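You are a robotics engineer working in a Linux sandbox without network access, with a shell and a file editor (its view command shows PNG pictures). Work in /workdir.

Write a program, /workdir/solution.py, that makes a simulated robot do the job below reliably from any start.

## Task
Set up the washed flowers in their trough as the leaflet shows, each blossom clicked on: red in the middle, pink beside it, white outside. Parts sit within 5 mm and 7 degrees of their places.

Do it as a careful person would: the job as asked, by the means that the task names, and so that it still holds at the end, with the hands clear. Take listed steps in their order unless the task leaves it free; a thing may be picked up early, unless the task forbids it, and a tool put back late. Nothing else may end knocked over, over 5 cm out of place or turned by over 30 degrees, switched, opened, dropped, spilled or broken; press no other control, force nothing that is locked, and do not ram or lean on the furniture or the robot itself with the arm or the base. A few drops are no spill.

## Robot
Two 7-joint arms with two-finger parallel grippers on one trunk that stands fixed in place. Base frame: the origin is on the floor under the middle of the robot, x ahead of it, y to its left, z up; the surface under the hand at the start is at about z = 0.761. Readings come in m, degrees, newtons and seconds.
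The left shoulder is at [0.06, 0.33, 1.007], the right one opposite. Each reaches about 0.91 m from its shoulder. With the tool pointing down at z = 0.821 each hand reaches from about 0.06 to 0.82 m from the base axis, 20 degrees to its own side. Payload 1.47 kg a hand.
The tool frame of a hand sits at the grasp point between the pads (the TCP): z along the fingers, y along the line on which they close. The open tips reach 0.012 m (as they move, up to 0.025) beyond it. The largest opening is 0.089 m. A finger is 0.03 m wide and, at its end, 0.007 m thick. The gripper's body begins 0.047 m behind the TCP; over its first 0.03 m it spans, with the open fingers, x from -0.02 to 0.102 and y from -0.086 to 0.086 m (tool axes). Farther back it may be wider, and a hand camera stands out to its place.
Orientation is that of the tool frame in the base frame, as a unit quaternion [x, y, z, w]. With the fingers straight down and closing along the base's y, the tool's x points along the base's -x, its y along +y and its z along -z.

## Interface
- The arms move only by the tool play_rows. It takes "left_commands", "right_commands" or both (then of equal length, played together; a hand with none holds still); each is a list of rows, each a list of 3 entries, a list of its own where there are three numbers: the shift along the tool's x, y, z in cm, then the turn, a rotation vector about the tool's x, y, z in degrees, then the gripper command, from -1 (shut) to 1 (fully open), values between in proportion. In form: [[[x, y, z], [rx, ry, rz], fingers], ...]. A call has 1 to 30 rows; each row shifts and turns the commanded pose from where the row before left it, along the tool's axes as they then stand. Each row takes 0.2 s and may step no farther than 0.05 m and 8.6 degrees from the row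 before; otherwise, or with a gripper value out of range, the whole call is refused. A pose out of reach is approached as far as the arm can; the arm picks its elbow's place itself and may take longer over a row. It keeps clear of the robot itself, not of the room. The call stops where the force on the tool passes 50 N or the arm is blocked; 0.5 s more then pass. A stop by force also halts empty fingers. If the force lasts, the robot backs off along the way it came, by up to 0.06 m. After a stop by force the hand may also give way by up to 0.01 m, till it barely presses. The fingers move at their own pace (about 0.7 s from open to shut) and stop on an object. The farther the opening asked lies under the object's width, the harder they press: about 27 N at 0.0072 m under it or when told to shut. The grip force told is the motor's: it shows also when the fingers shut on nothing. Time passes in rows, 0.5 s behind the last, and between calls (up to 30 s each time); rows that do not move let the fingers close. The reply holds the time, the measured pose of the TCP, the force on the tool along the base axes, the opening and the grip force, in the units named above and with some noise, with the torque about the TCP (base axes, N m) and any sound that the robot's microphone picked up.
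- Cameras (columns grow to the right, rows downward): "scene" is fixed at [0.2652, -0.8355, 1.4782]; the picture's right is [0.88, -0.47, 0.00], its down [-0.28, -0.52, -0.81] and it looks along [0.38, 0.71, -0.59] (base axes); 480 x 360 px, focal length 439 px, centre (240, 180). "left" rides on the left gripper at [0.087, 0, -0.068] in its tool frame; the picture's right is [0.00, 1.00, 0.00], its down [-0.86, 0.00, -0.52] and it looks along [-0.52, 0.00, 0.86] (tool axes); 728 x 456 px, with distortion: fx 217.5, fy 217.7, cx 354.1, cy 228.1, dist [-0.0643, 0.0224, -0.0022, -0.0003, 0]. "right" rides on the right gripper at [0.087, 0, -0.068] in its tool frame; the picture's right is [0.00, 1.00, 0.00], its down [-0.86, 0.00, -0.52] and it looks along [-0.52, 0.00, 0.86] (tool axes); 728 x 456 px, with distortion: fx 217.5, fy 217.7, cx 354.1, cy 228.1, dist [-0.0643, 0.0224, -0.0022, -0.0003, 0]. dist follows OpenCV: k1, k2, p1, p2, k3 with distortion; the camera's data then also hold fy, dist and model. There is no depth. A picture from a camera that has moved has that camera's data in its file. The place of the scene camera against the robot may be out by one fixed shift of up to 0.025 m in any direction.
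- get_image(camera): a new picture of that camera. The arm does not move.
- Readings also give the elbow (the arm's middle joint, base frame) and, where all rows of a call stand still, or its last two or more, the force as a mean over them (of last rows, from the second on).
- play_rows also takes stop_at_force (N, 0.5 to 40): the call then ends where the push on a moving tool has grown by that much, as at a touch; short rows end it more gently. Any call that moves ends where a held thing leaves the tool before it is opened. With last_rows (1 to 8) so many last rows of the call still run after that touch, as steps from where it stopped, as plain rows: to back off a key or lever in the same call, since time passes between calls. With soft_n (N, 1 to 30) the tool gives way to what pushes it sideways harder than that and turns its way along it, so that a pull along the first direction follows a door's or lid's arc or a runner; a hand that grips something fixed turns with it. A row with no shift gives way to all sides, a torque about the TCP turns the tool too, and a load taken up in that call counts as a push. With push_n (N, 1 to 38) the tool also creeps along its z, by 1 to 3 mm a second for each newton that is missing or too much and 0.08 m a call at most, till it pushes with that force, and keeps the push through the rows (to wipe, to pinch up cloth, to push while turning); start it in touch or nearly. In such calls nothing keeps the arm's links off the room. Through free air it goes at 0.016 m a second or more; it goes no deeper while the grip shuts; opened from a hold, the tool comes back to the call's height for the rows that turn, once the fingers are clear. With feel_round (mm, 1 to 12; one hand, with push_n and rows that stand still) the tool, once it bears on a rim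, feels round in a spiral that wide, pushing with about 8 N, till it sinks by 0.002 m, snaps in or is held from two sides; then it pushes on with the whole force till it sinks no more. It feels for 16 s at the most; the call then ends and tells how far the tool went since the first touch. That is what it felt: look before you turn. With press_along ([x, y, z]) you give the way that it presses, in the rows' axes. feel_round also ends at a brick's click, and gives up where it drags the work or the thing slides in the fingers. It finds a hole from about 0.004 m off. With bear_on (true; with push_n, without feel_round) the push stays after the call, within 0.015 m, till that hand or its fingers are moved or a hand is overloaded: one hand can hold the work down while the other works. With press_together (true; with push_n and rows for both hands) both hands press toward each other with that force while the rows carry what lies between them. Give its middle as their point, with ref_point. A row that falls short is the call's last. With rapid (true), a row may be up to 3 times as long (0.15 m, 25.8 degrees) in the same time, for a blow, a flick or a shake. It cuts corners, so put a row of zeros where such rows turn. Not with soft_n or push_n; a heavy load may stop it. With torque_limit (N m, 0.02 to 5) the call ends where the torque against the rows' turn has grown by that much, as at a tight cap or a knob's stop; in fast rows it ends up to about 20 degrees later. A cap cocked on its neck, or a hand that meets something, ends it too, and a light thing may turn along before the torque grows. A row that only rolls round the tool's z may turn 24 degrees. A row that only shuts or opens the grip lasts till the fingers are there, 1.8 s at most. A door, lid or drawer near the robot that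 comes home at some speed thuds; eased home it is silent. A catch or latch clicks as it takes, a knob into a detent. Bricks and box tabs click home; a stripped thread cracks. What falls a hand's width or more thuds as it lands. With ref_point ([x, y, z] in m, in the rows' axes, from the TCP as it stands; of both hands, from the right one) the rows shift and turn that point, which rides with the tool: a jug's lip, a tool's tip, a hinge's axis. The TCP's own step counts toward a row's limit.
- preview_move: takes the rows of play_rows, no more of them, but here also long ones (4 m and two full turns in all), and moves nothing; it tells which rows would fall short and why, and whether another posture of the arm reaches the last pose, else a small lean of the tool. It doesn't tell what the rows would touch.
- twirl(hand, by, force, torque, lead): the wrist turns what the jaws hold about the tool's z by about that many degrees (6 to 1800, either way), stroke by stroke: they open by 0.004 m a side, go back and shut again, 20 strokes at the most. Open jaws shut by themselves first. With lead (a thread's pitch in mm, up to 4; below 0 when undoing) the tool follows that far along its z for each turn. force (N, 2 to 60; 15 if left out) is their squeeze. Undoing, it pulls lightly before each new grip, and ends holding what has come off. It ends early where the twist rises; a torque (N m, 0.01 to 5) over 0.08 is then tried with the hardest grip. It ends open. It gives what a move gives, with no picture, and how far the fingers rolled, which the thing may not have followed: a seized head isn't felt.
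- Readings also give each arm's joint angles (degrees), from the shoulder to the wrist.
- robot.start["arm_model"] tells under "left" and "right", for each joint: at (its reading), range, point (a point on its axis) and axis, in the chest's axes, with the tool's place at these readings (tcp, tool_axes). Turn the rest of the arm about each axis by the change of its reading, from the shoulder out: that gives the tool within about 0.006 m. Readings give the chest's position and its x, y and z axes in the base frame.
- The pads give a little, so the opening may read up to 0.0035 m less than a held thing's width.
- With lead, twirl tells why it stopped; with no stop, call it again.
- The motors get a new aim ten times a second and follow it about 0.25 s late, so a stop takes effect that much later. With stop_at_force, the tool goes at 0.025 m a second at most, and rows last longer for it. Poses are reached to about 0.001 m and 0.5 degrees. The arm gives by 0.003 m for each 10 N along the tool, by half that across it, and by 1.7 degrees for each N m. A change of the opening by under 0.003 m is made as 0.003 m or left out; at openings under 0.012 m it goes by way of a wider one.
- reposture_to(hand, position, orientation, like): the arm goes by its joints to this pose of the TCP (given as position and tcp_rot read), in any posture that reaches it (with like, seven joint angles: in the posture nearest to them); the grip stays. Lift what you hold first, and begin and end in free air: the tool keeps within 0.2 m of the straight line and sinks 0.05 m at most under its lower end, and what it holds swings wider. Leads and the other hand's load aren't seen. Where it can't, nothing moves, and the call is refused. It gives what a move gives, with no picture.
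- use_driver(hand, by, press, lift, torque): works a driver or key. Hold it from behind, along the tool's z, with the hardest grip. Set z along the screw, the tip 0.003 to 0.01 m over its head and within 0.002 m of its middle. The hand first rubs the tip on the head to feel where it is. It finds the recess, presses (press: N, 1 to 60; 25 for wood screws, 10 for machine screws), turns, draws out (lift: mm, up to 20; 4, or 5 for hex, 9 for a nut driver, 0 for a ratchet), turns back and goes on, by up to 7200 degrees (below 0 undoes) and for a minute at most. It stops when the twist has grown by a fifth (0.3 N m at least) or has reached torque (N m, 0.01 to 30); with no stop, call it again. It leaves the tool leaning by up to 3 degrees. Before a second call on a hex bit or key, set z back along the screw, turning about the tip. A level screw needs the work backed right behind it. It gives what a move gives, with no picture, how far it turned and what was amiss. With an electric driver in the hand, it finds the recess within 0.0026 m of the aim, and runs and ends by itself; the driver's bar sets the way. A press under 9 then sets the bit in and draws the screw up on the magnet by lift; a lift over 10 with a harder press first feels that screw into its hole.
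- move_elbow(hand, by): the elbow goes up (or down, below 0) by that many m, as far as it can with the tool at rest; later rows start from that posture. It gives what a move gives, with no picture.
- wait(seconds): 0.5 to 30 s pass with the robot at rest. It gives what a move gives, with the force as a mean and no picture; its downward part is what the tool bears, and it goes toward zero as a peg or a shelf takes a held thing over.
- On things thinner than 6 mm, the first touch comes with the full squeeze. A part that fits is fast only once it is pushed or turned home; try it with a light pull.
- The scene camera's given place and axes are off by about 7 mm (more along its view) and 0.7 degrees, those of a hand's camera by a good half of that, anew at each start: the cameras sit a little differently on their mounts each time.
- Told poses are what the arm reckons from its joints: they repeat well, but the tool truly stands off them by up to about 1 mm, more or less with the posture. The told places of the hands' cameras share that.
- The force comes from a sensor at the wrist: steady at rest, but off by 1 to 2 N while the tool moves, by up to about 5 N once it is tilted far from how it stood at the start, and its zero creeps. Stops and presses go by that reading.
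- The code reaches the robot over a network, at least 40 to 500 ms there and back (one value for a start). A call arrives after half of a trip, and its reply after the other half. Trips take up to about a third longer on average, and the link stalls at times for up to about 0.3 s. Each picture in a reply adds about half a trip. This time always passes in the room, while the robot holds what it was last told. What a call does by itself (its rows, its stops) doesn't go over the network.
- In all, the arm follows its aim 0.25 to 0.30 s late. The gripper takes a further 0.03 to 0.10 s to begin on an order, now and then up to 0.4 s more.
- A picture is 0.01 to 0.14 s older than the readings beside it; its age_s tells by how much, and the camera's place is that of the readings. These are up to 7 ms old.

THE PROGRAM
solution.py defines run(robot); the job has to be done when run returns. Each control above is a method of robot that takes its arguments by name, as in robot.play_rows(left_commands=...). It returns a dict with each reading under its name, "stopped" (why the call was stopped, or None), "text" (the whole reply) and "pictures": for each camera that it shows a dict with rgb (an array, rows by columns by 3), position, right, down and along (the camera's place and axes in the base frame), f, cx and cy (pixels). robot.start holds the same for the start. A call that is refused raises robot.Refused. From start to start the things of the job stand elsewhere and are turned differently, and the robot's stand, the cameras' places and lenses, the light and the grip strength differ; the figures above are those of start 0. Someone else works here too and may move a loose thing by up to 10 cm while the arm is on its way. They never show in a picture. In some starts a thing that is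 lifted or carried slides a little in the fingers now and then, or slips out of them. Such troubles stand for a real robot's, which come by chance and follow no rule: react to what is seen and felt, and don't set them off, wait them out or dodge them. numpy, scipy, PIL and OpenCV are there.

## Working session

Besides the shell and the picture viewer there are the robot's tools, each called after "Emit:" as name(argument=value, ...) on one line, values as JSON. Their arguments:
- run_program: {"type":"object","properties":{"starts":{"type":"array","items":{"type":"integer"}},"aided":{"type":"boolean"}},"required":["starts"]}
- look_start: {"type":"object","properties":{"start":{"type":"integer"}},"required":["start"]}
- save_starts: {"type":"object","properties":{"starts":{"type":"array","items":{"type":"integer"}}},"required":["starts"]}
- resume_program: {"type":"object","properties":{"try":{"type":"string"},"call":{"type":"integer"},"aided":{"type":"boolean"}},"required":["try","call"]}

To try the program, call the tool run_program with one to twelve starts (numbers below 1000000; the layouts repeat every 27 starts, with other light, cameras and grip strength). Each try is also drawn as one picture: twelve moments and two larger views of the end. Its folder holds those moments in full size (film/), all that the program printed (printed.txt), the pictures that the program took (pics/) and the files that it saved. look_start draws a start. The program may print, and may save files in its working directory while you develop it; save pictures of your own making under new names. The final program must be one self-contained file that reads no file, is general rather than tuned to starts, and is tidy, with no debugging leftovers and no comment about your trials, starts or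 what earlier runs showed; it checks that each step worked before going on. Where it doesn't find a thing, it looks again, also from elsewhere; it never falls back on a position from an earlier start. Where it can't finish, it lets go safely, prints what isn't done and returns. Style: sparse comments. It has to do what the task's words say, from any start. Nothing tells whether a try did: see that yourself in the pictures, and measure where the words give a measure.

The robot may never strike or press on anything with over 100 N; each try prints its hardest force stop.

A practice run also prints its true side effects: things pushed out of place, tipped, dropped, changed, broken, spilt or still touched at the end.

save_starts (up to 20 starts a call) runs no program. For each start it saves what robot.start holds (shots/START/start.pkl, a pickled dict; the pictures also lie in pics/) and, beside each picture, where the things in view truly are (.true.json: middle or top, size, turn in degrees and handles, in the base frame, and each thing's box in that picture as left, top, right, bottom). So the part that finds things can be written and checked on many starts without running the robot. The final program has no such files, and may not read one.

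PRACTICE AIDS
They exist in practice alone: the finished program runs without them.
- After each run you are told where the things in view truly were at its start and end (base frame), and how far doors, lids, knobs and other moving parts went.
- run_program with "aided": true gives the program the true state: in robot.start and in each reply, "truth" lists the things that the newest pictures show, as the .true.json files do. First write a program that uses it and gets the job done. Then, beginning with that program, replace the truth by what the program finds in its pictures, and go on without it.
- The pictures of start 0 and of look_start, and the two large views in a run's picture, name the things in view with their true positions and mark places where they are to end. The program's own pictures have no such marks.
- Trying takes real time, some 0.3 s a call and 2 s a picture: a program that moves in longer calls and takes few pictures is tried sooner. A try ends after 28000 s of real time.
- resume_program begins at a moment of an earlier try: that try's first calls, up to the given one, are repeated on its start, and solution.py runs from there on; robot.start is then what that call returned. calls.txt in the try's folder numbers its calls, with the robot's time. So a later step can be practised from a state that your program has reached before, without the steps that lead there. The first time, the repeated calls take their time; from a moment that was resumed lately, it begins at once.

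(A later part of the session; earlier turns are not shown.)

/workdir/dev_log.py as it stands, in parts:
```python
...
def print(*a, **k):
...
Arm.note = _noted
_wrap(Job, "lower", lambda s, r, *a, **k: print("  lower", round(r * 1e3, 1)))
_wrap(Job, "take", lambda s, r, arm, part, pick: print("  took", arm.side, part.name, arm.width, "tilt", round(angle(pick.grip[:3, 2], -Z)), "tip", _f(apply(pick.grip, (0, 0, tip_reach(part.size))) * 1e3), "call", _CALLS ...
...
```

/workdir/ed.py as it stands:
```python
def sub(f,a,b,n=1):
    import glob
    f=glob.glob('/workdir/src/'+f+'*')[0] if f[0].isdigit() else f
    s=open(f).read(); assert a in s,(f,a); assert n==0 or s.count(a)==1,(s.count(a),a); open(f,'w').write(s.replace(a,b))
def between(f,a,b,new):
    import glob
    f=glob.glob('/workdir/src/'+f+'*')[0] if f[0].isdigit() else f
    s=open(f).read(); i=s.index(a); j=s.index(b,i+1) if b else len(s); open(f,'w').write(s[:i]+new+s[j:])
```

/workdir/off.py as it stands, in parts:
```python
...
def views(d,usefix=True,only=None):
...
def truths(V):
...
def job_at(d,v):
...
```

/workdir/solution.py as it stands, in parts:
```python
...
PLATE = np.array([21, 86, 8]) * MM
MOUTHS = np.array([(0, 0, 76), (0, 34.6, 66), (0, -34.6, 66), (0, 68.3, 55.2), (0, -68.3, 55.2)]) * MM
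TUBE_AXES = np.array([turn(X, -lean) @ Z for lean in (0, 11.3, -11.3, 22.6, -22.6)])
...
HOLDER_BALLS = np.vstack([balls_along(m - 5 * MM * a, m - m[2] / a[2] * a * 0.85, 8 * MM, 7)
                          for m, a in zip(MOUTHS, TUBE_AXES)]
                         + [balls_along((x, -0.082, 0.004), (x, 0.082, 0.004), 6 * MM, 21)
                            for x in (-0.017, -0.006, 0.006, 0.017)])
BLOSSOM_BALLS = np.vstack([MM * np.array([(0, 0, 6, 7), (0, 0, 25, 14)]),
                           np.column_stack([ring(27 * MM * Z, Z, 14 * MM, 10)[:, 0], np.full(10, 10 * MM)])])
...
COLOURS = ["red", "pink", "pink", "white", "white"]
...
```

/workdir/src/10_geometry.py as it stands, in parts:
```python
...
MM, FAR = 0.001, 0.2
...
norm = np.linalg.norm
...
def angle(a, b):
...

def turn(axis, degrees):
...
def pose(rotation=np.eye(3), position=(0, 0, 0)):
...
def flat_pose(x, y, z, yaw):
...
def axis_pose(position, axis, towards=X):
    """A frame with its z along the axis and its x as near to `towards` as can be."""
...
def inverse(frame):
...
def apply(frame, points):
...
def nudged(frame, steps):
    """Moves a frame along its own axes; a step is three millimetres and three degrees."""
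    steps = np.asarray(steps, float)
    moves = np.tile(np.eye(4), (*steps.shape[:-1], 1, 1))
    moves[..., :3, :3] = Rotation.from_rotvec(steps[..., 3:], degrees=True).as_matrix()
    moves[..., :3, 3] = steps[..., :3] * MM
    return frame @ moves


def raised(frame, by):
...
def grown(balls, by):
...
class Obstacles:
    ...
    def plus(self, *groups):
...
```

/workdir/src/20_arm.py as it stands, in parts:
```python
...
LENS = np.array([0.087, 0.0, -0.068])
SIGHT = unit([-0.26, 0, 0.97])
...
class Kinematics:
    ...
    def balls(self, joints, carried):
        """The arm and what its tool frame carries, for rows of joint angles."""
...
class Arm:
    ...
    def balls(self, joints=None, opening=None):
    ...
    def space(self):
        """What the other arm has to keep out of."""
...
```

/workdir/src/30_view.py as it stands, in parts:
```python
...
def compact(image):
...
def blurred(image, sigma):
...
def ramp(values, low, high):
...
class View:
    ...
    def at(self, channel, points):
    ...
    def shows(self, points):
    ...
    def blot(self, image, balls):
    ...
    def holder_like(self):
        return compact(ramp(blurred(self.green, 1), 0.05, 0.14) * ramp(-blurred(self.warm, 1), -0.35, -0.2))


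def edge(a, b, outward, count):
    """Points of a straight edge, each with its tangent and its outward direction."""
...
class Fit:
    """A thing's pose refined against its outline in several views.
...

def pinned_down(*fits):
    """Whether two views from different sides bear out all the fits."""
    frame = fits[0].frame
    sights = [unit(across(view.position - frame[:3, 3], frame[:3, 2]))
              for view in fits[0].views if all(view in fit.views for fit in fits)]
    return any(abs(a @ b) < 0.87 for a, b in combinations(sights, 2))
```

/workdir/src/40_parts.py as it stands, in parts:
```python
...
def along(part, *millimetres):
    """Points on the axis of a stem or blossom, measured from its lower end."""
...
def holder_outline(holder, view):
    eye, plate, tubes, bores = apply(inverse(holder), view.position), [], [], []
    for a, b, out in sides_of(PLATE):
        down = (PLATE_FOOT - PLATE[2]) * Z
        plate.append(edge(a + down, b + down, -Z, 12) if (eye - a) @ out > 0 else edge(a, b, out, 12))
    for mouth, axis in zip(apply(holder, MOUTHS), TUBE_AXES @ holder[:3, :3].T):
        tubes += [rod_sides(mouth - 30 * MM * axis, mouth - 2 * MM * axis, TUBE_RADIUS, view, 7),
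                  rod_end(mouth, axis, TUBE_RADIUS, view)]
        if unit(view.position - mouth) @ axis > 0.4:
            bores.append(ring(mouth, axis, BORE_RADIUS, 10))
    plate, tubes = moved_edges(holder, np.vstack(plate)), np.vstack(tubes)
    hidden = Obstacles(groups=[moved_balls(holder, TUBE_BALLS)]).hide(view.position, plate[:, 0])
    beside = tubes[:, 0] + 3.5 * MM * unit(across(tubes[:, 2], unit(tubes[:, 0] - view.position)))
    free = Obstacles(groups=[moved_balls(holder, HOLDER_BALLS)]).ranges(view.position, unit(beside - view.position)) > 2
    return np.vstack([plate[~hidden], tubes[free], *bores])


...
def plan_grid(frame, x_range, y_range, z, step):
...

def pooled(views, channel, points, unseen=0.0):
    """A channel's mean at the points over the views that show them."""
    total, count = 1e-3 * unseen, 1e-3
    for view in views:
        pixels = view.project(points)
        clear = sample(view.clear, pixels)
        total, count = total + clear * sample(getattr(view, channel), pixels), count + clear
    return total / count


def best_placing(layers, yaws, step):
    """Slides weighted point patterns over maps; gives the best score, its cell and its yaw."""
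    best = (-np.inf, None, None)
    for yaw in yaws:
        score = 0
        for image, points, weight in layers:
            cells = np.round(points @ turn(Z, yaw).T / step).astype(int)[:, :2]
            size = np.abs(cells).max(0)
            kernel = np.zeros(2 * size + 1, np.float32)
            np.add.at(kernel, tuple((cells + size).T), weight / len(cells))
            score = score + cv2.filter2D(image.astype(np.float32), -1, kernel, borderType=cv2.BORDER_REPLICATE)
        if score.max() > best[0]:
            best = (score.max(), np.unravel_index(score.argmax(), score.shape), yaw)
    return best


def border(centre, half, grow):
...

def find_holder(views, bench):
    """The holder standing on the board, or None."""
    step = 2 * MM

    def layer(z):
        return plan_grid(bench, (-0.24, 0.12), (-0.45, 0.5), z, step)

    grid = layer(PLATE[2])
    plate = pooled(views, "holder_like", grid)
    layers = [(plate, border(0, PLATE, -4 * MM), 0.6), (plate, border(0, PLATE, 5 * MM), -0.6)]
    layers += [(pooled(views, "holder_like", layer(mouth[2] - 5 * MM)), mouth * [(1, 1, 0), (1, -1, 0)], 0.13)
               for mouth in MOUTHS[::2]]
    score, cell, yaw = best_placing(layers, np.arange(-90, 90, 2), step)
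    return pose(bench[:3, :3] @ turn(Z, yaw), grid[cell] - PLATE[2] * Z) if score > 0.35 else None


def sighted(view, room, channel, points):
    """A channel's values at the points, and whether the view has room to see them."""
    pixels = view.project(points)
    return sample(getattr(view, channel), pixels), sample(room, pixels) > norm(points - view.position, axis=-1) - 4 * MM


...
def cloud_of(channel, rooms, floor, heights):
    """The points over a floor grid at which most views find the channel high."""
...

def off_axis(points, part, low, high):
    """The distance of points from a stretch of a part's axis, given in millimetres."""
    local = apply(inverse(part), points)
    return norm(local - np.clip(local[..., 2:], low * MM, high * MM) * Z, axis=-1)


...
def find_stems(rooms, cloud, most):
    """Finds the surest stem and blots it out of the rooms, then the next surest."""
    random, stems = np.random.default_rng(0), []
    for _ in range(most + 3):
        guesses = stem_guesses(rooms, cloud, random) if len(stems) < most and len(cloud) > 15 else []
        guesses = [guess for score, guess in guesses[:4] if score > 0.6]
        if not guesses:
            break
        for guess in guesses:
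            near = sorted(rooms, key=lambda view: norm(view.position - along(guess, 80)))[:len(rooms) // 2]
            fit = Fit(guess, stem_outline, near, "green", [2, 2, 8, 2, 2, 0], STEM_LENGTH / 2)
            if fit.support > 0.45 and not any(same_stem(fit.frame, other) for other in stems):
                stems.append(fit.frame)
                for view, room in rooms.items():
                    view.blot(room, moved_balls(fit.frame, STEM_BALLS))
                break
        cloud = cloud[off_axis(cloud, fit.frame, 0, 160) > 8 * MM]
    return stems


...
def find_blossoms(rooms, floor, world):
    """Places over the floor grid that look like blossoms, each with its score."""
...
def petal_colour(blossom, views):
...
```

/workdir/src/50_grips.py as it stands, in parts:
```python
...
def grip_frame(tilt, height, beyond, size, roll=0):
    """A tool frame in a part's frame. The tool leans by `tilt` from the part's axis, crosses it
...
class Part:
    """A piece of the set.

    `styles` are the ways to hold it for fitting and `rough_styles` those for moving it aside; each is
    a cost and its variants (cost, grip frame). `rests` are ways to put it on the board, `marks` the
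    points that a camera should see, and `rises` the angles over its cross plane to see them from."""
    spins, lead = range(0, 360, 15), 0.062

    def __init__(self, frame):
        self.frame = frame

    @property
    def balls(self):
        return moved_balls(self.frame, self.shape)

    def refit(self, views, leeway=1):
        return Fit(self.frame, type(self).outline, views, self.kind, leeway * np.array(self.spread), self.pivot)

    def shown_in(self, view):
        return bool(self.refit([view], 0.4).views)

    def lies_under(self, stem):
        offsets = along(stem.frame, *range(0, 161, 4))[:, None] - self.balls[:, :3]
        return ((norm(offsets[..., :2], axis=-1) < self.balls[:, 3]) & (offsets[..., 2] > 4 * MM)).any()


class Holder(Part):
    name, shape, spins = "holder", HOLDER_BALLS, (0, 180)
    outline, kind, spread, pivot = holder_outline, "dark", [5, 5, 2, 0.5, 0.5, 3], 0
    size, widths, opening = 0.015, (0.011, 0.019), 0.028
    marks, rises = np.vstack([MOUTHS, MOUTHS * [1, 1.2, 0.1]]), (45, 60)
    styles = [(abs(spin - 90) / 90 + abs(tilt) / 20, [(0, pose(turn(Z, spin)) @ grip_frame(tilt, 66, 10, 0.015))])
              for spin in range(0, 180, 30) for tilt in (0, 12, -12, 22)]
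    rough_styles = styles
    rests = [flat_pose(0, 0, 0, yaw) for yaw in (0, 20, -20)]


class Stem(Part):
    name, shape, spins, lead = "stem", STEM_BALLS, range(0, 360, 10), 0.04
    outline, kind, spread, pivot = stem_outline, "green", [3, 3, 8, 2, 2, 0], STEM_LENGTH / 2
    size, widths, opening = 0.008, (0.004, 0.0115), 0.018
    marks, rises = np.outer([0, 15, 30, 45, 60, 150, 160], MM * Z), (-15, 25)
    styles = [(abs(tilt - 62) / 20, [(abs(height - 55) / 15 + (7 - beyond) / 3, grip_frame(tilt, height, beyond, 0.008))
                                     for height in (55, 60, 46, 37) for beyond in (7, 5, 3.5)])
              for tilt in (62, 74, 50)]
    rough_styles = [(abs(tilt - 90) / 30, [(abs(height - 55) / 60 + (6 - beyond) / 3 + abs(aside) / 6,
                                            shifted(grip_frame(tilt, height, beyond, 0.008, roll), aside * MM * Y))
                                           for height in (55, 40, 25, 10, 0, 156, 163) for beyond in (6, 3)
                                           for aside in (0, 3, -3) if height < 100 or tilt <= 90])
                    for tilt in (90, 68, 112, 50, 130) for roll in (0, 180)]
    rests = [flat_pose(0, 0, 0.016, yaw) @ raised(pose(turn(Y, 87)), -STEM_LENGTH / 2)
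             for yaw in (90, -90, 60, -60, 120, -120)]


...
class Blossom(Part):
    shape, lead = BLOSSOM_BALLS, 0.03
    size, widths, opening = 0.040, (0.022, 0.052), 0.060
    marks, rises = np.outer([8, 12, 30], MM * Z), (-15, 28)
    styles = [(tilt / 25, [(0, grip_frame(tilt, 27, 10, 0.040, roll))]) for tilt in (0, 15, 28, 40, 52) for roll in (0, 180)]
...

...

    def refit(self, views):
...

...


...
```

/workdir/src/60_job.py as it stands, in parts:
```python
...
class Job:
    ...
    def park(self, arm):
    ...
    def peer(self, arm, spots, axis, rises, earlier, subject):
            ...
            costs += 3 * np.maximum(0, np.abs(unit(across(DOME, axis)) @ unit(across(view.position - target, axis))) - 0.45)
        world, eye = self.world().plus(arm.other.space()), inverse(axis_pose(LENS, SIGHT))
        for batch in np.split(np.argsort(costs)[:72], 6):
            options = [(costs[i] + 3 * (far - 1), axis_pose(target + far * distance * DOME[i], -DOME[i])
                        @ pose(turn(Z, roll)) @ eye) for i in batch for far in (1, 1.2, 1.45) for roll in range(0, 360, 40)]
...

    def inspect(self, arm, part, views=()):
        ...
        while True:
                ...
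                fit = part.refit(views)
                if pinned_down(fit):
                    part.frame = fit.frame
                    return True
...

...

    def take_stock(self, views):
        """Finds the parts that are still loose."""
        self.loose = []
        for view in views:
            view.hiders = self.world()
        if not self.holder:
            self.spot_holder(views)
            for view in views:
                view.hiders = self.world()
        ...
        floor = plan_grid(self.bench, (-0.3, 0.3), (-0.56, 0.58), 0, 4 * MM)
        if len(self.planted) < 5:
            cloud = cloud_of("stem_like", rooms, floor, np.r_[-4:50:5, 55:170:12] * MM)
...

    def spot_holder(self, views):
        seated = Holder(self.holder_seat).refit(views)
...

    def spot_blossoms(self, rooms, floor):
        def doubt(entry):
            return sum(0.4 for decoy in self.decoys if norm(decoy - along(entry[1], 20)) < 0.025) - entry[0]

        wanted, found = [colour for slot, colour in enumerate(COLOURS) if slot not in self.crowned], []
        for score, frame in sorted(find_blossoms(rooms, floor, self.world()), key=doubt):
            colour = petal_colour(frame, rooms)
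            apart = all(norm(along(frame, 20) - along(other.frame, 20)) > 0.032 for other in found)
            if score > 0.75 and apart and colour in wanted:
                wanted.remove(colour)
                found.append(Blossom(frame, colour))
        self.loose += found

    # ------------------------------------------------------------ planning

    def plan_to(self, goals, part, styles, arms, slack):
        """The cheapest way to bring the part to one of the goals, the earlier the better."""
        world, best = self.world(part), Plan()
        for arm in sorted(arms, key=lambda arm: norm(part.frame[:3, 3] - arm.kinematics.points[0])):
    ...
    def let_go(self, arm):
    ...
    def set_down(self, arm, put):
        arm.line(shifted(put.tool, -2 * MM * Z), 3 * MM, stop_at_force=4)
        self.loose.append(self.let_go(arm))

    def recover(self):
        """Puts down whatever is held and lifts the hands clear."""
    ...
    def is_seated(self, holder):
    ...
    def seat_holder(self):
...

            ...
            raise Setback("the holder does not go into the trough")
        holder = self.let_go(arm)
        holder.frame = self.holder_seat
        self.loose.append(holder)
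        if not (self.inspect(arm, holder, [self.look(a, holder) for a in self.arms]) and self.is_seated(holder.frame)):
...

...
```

```bash
cd /workdir && cat > e.py <<'E'
from ed import *
between('40','def find_holder','def sighted','')
sub('40','''def off_axis(''','''def holder_scores(frames, rooms):
    """How well holders at these frames would explain the pictures."""
    tubes = np.vstack([MOUTHS - back * MM * TUBE_AXES for back in (5, 22)])
    solid = np.vstack([tubes, border(7 * MM * Z, PLATE, -4 * MM)[::12]])
    empty = np.vstack([tubes + 0.018 * X, tubes - 0.018 * X, MOUTHS + 0.012 * TUBE_AXES, border(0, PLATE, 8 * MM)[::12]])
    points, total, count = apply(frames, np.vstack([solid, empty])), 0, 0
    for view, room in rooms.items():
        value, seen = sighted(view, room, "holder_like", points)
        total, count = total + seen * value, count + seen
    likeness = total / np.maximum(count, 2)
    return likeness[:, :len(solid)].mean(1) - 0.7 * likeness[:, len(solid):].mean(1)


def find_holder(rooms, cloud):
    """The holder's rough frame, however it stands or lies, or None."""
    if len(cloud) < 100:
        return None
    random = np.random.default_rng(0)
    cloud = random.permutation(cloud)[:1200]
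    body = cloud[norm(cloud - cloud[(cdist(cloud, cloud) < 0.07).sum(1).argmax()], axis=1) < 0.1]
    length = np.linalg.eigh(np.cov(body.T))[1][:, 2]
    upright = axis_pose(body.mean(0), length, np.cross(length, Z)) @ pose(turn(X, 90))
    frames = np.array([upright @ pose(turn(Y, roll)) for roll in range(0, 360, 30)])
    for scale in np.geomspace(8, 1, 14):
        trials = nudged(frames[:, None], scale * random.normal(size=(len(frames), 40, 6)) * (np.arange(40) > 0)[:, None])
        scores = holder_scores(trials.reshape(-1, 4, 4) @ pose(position=-0.025 * Z), rooms).reshape(-1, 40)
        frames = trials[np.arange(len(frames)), scores.argmax(1)][np.argsort(-scores.max(1))[:int(1 + scale)]]
    return raised(frames[0], -0.025) if scores.max() > 0.4 else None


def off_axis(''')
sub('40','''        plate.append(edge(a + down, b + down, -Z, 12) if (eye - a) @ out > 0 else edge(a, b, out, 12))
''','''        near, above = (eye - a) @ out > 0, eye[2] > a[2]
        low = near == above
        plate.append(edge(a + low * down, b + low * down, (-Z if low else Z) if near else out, 12))
''')
between('60','    def spot_holder','    def spot_blossoms','''    def spot_holder(self, rooms, floor):
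        guess = find_holder(rooms, cloud_of("holder_like", rooms, floor, np.arange(0, 120, 6) * MM))
        if guess is not None:
            holder = Holder(Holder(guess).refit(nearest(rooms, guess), 2).frame)
            if self.is_seated(holder.frame):
                self.holder = Holder(SeatedHolder(self.holder_seat).refit(nearest(rooms, guess)).frame)
            else:
                self.loose.append(holder)

''')
between('60','''        self.loose = []
        for view in views:''','        if len(self.planted) < 5:','''        self.loose = []
        floor = plan_grid(self.bench, (-0.3, 0.3), (-0.56, 0.58), 0, 4 * MM)
        if not self.holder:
            self.spot_holder(self.rooms(views), floor)
        rooms = self.rooms(views)
''')
sub('60','''    def take_stock(self''','''    def rooms(self, views):
        """How far each view sees at each pixel, with the flowers that are in place blotted out."""
        rooms = {}
        for view in views:
            view.hiders = self.world()
            rooms[view] = view.room(0.5)
            for part in (*self.planted.values(), *self.crowned.values()):
                view.blot(rooms[view], grown(part.balls, 2 * MM))
        return rooms

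    def take_stock(self''')
sub('40','''            near = sorted(rooms, key=lambda view: norm(view.position - along(guess, 80)))[:len(rooms) // 2]
            fit = Fit(guess, stem_outline, near, "green",''','''            fit = Fit(guess, stem_outline, nearest(rooms, raised(guess, 0.08)), "green",''')
sub('40','''def sighted(''','''def nearest(views, frame):
    """The half of the views that were taken closest to the frame."""
    return sorted(views, key=lambda view: norm(view.position - frame[:3, 3]))[:(len(views) + 1) // 2]


def sighted(''')
between('40','def pooled','def best_placing','')
between('50','class Holder(Part)','class Stem(Part)','''class Holder(Part):
    name, shape, spins, lead = "holder", HOLDER_BALLS, (0, 180), 0.062
    outline, kind, spread, pivot = holder_outline, "dark", [3, 3, 2, 1.5, 1.5, 2], 0.025
    size, widths, opening = 0.015, (0.011, 0.019), 0.023
    marks, rises = np.vstack([MOUTHS, MOUTHS * [1, 1.2, 0.1]]), (45, 60)
    styles = [(abs(spin - 90) / 90 + abs(tilt) / 20, [(0, pose(turn(Z, spin)) @ grip_frame(tilt, 65, 10, 0.015))])
              for spin in range(0, 180, 30) for tilt in (0, 12, -12, 22)]
    rough_styles = styles + [(2, [(-beyond / 6, grip_frame(tilt, 67, beyond, 0.015, roll)) for beyond in (6, 3, 0)])
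                             for tilt in (40, 55, 68) for roll in (0, 180)]
    rests = [flat_pose(0, 0, 0, yaw) for yaw in (0, 25, -25)]


class SeatedHolder(Holder):
    spread, marks = [2, 2, 2, 0.5, 0.5, 1], MOUTHS


''')
sub('50','''    spins, lead = range(0, 360, 15), 0.062

''','''
''')
sub('50','''    shape, lead = BLOSSOM_BALLS, 0.03''','''    shape, spins, lead = BLOSSOM_BALLS, range(0, 360, 15), 0.03''')
sub('60','''        holder = self.let_go(arm)
        holder.frame = self.holder_seat
''','''        self.let_go(arm)
        holder = SeatedHolder(self.holder_seat)
''')
between('60','    def spot_blossoms','    # ------------------------------------------------------------ planning','''    def spot_blossoms(self, rooms, floor):
        def trust(entry):
            score, frame = entry
            socket = Fit(frame, socket_outline, nearest(rooms, frame), "green", [3, 3, 3, 5, 5, 0], 6 * MM)
            stems = [part for part in self.loose if part.name == "stem" and off_axis(frame[:3, 3], part.frame, 0, 160) < 0.02]
            decoys = [decoy for decoy in self.decoys if norm(decoy - along(frame, 20)) < 0.025]
            return score + 0.5 * socket.support - 0.4 * len(stems + decoys)

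        wanted, found = [colour for slot, colour in enumerate(COLOURS) if slot not in self.crowned], []
        likely = [entry for entry in find_blossoms(rooms, floor, self.world()) if entry[0] > 0.75]
        for _, frame in sorted(likely, key=trust, reverse=True):
            colour = petal_colour(frame, rooms)
            if colour in wanted and all(norm(along(frame, 20) - along(other.frame, 20)) > 0.032 for other in found):
                wanted.remove(colour)
                found.append(Blossom(frame, colour))
        self.loose += found

''')
sub('30','''def pinned_down(*fits):
    """Whether two views from different sides bear out all the fits."""''','''def pinned_down(*fits, apart=30):
    """Whether two views from sides that many degrees apart bear out all the fits."""''')
sub('30','abs(a @ b) < 0.87 for','apart < angle(a, b) < 180 - apart for')
sub('60','''                if pinned_down(fit):
                    part.frame''','''                if pinned_down(fit, apart=30 if len(views) < 4 else 8) and (fit.support > 0.6 or len(views) > 2):
                    part.frame''')
sub('60','''        world, eye = self.world().plus(arm.other.space()), inverse(axis_pose(LENS, SIGHT))
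        for batch in np.split(np.argsort(costs)[:72], 6):
''','''        eye = inverse(axis_pose(LENS, SIGHT))
        for count, batch in enumerate(np.split(np.argsort(costs)[:72], 6)):
            if count == 1 and not arm.other.held:
                self.park(arm.other)
            world = self.world().plus(arm.other.space())
''')
sub('10','''    moves[..., :3, :3] = Rotation.from_rotvec(steps[..., 3:], degrees=True).as_matrix()
''','''    moves.reshape(-1, 4, 4)[:, :3, :3] = Rotation.from_rotvec(steps.reshape(-1, 6)[:, 3:], degrees=True).as_matrix()
''')
E
python e.py; cat > t17.py <<'E'
from off import *
for d in sys.argv[1:]:
    V=views(d,only=set(range(21)));n=[v.index for v in V if v and 'peer' in v.tag][0];J=job_at(d,V[n]);W=[v for v in V[1:n] if v.opening<.015]
    J.loose=[];T=[t for t in truths(W) if 'holder' in t['name']][0];t=time.process_time()
    floor=plan_grid(J.bench,(-.3,.3),(-.56,.58),0,4*MM);rooms=J.rooms(W);cloud=cloud_of("holder_like", rooms, floor, np.arange(0, 120, 6) * MM)
    g=find_holder(rooms,cloud)
    if g is None: print(d,len(cloud),(norm(cloud-T['centre'],axis=1)<.1).sum(),None);continue
    f=Holder(g).refit(nearest(rooms,g),2)
    print(d,len(cloud),(norm(cloud-T['centre'],axis=1)<.1).sum(),holder_scores(g[None],rooms),(along(g,38)-T['centre'])*1e3,angle(g[:3,2],Z).round(1),(along(f.frame,38)-T['centre'])*1e3,angle(f.frame[:3,2],Z).round(1),f.support.round(2),round(time.process_time()-t,1))
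E
python t17.py $(ls runs | grep ^013)
```

```text
013_start110 26425 4400 [0.47] [-91.4  557.23 -11.03] 142.3 [-81.33 559.66 -12.6 ] 140.1 0.19 1.7
013_start112 15537 5086 [0.62] [319.14  75.49  -7.  ] 108.3 [317.74  81.16  -8.15] 108.1 0.26 1.7
013_start114 13553 3728 [0.65] [350.6   25.5   -5.89] 107.2 [356.86  28.22 -14.81] 106.2 0.24 1.7
013_start117 13755 4985 [0.61] [341.64 -37.49  -3.95] 109.3 [345.04 -34.34  -6.16] 107.1 0.21 1.7
013_start118 12043 3858 [0.6] [318.05   9.04  -4.9 ] 107.3 [318.37   8.43 -11.35] 106.0 0.27 1.7
013_start119 15092 4068 [0.6] [305.72 131.69  -6.87] 105.7 [305.92 127.85  -9.36] 105.2 0.23 1.7
013_start120 14953 4009 [0.59] [392.13 157.13  -9.82] 107.1 [396.71 155.23 -14.92] 112.5 0.22 1.7
013_start121 15946 4355 [0.63] [326.42 169.78  -3.91] 98.9 [330.44 168.35  -9.17] 97.9 0.21 1.7
013_start122 14629 4212 [0.68] [366.43  57.49  -9.77] 105.7 [373.16  74.25 -18.11] 103.9 0.24 1.7
013_start123 14671 3526 [0.58] [315.84  58.97  -4.32] 105.8 [314.62  66.37  -5.9 ] 103.5 0.24 1.6
013_start125 12583 4141 [0.55] [307.9   79.56  -7.23] 106.7 [310.15  84.28  -1.85] 104.8 0.22 1.7
013_start126 12899 3992 [0.64] [271.2   52.71  -5.59] 106.4 [273.42  53.12  -8.69] 106.7 0.19 1.6
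```

```bash
cd /workdir && cat > t18.py <<'E'
from off import *
for d in sys.argv[1:]:
    V=views(d,only=set(range(21)));n=[v.index for v in V if v and 'peer' in v.tag][0];J=job_at(d,V[n]);W=[v for v in V[1:n] if v.opening<.015]
    H=[p for p in J.loose if p.name=='holder'][0];o=[]
    for P in (H.balls[:,:3],apply(J.bench,np.array(list(product((.2,.22,.24),(.02,.04,.06,.08),[.01])))),np.vstack([along(p.frame,20,40,100,110,120) for p in J.loose if p.name=='stem']),apply(J.bench,np.array(list(product((-.1,0,.1,.2),(.45,.5,.55),[-.008]))))):
        g=np.hstack([v.at('green',P)[v.shows(P)] for v in W]);w=np.hstack([v.at('warm',P)[v.shows(P)] for v in W]);o.append(np.r_[np.percentile(g,[10,90]),np.percentile(w,[10,90])])
    print(d[9:],*o)
E
python t18.py $(ls runs | grep ^013)
```

```text
110 [ 0.1   0.29 -0.27 -0.  ] [ 0.54  0.65 -0.82 -0.57] [ 0.22  0.48 -0.04  0.29] [0.01 0.05 0.09 0.24]
112 [ 0.09  0.34 -0.24  0.08] [ 0.56  0.65 -0.75 -0.46] [0.17 0.44 0.01 0.38] [-0.01  0.11  0.11  0.33]
114 [ 0.1   0.3  -0.28 -0.02] [ 0.64  0.71 -0.73 -0.48] [ 0.16  0.49 -0.1   0.39] [0.01 0.05 0.05 0.2 ]
117 [ 0.13  0.29 -0.24 -0.  ] [ 0.61  0.66 -0.64 -0.5 ] [ 0.06  0.43 -0.12  0.31] [0.04 0.07 0.06 0.19]
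118 [ 0.1   0.3  -0.3   0.05] [ 0.7   0.86 -0.83 -0.69] [ 0.07  0.51 -0.13  0.46] [-0.01  0.07  0.14  0.31]
119 [ 0.12  0.31 -0.3  -0.01] [ 0.55  0.65 -0.73 -0.58] [ 0.17  0.42 -0.04  0.34] [-0.02  0.03  0.06  0.24]
120 [ 0.13  0.31 -0.34  0.06] [ 0.63  0.79 -0.76 -0.56] [ 0.12  0.45 -0.07  0.34] [-0.    0.03  0.08  0.22]
121 [ 0.11  0.29 -0.25  0.  ] [ 0.51  0.61 -0.83 -0.62] [ 0.15  0.49 -0.17  0.36] [0.03 0.1  0.05 0.24]
122 [ 0.16  0.33 -0.34 -0.04] [ 0.59  0.63 -0.72 -0.63] [ 0.2   0.47 -0.01  0.26] [0.   0.04 0.05 0.2 ]
123 [ 0.09  0.3  -0.31  0.01] [ 0.55  0.6  -0.75 -0.56] [ 0.14  0.45 -0.11  0.27] [0.04 0.17 0.02 0.16]
125 [ 0.1   0.33 -0.29  0.05] [ 0.59  0.76 -0.82 -0.52] [ 0.27  0.49 -0.04  0.38] [-0.01  0.03  0.1   0.28]
126 [ 0.1   0.29 -0.31  0.03] [ 0.63  0.67 -0.87 -0.74] [ 0.2   0.51 -0.04  0.41] [-0.01  0.04  0.08  0.25]
```

```bash
cd /workdir && cat > e.py <<'E'
from ed import *
sub('30','''        return compact(ramp(blurred(self.green, 1), 0.05, 0.14) * ramp(-blurred(self.warm, 1), -0.35, -0.2))''',
'''        """High on a dull green, low on the brighter cloth and the yellower stems."""
        green, warm = blurred(self.green, 1), blurred(self.warm, 1)
        return compact(ramp(green, 0.05, 0.13) * ramp(-green, -0.5, -0.38) * ramp(-warm, -0.18, -0.03))''')
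between('40','def find_holder','def off_axis','''def holder_guess(rooms, body, random):
    """The holder's rough frame in a cloud of its points, however it stands or lies."""
    length = np.linalg.eigh(np.cov(body.T))[1][:, 2]
    upright = axis_pose(body.mean(0), length, np.cross(length, Z)) @ pose(turn(X, 90))
    frames = np.array([upright @ pose(turn(Y, roll)) for roll in range(0, 360, 30)])
    for scale in np.geomspace(8, 1, 16):
        trials = nudged(frames[:, None], scale * random.normal(size=(len(frames), 50, 6)) * (np.arange(50) > 0)[:, None])
        scores = holder_scores(trials.reshape(-1, 4, 4) @ pose(position=-0.025 * Z), rooms).reshape(-1, 50)
        frames = trials[np.arange(len(frames)), scores.argmax(1)][np.argsort(-scores.max(1))[:int(1 + scale)]]
    return raised(frames[0], -0.025)


def find_holder(rooms, cloud):
    """Tries the densest parts of the cloud in turn; None if none of them is the holder."""
    random = np.random.default_rng(0)
    cloud = random.permutation(cloud)[:1500]
    for _ in range(5):
        close = cdist(cloud, cloud) < 0.09
        if close.sum(1).max(initial=0) < 30:
            break
        body = close[close.sum(1).argmax()]
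        guess = holder_guess(rooms, cloud[body], random)
        fit = Fit(guess, holder_outline, nearest(rooms, guess), "dark", [4] * 6, 0.025)
        if fit.support > 0.45:
            return fit.frame
        cloud = cloud[~body]
    return None


''')
between('60','    def spot_holder','    def spot_blossoms','''    def spot_holder(self, rooms, floor):
        frame = find_holder(rooms, cloud_of("holder_like", rooms, floor, np.arange(4, 120, 6) * MM))
        if frame is not None and self.is_seated(frame):
            self.holder = SeatedHolder(SeatedHolder(self.holder_seat).refit(nearest(rooms, frame)).frame)
        elif frame is not None:
            self.loose.append(Holder(frame))

''')
E
python e.py; python t17.py $(ls runs | grep ^01[23]) | cut -c1-130
```

```text
012_start0 5051 4017 [0.65] [-0.14 -0.31 -0.39] 0.7 [-0.14 -0.3  -0.38] 0.7 0.67 1.9
012_start10 3979 3620 [0.66] [ 0.8   0.69 -0.45] 0.3 [ 0.77  0.67 -0.44] 0.3 0.71 1.8
012_start2 5864 4360 [0.67] [ 0.07 -0.03 -0.58] 0.3 [ 0.12 -0.04 -0.48] 0.4 0.7 1.7
012_start23 17136 4339 [0.64] [0.22 0.19 0.79] 0.3 [0.24 0.13 0.88] 0.3 0.69 2.2
012_start26 4183 3242 [0.64] [ 0.75 -0.14 -0.71] 0.7 [ 0.71 -0.19 -0.64] 0.5 0.71 1.8
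012_start4 5593 3667 [0.67] [ 0.22 -0.13 -0.22] 0.4 [ 0.16 -0.11 -0.11] 0.5 0.73 1.8
012_start5 7246 4099 [0.69] [0.16 0.05 0.11] 0.6 [0.18 0.02 0.11] 0.5 0.77 1.7
012_start7 18101 4214 [0.63] [ 0.24  0.52 -0.73] 0.7 [ 0.31  0.46 -0.76] 0.5 0.6 2.2
012_start8 11992 3824 [0.64] [ 0.32  0.32 -0.36] 0.3 [ 0.41  0.34 -0.47] 0.3 0.7 2.2
013_start110 16685 3982 [0.64] [ 0.63  0.73 -0.44] 0.5 [ 0.77  0.72 -0.65] 0.5 0.63 2.1
013_start112 7885 3885 [0.64] [ 0.86 -0.38  0.13] 0.7 [ 0.84 -0.39  0.2 ] 0.7 0.75 1.8
013_start114 7823 3717 [0.7] [ 0.27 -0.53 -0.27] 0.6 [ 0.29 -0.54 -0.29] 0.6 0.85 1.7
013_start117 5288 4390 [0.72] [ 0.58 -0.26  0.01] 0.3 [ 0.57 -0.25  0.  ] 0.3 0.82 1.7
013_start118 4269 3683 [0.71] [ 1.    0.23 -0.3 ] 0.6 [ 0.98  0.19 -0.2 ] 0.6 0.79 1.7
013_start119 4929 3969 [0.65] [ 0.44 -1.57  0.  ] 0.7 [ 0.58 -1.37 -0.01] 1.0 0.6 1.7
013_start120 8205 3702 [0.66] [ 0.14  0.08 -0.75] 0.5 [ 0.16  0.09 -0.8 ] 0.5 0.73 1.7
013_start121 7703 4282 [0.66] [ 0.35 -0.56 -1.25] 0.5 [ 0.35 -0.56 -1.24] 0.6 0.75 1.8
013_start122 4900 4117 [0.75] [ 0.24  0.27 -0.65] 0.6 [ 0.16  0.19 -0.26] 0.9 0.83 1.7
013_start123 4425 3442 [0.67] [-0.21 -0.76 -0.05] 0.6 [-0.22 -0.77 -0.06] 0.6 0.81 1.6
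013_start125 3976 3617 [0.66] [ 0.02 -0.05  0.24] 0.3 [ 0.02 -0.06  0.26] 0.3 0.85 1.8
013_start126 3906 3721 [0.65] [0.27 0.17 0.16] 0.2 [0.3  0.16 0.12] 0.2 0.76 1.8
```

```bash
cd /workdir && python - <<'E'
from ed import *
sub('40','''    cloud = random.permutation(cloud)[:1500]
    for _ in range(5):''','''    cloud = random.permutation(cloud)[:2000]
    for _ in range(12):''')
sub('dev_log.py','''r.get("heard", "")''','',0) if 0 else None
sub('dev_log.py','''print("  lower", round(r * 1e3, 1))''','''print("  lower", round(r * 1e3, 1), *a[3:])''')
E
cat src/*.py dev_log.py > solution.py; python -c "import solution"; rm -rf runs/00[3-9]_* runs/014_*
```

```text
(no output)
```

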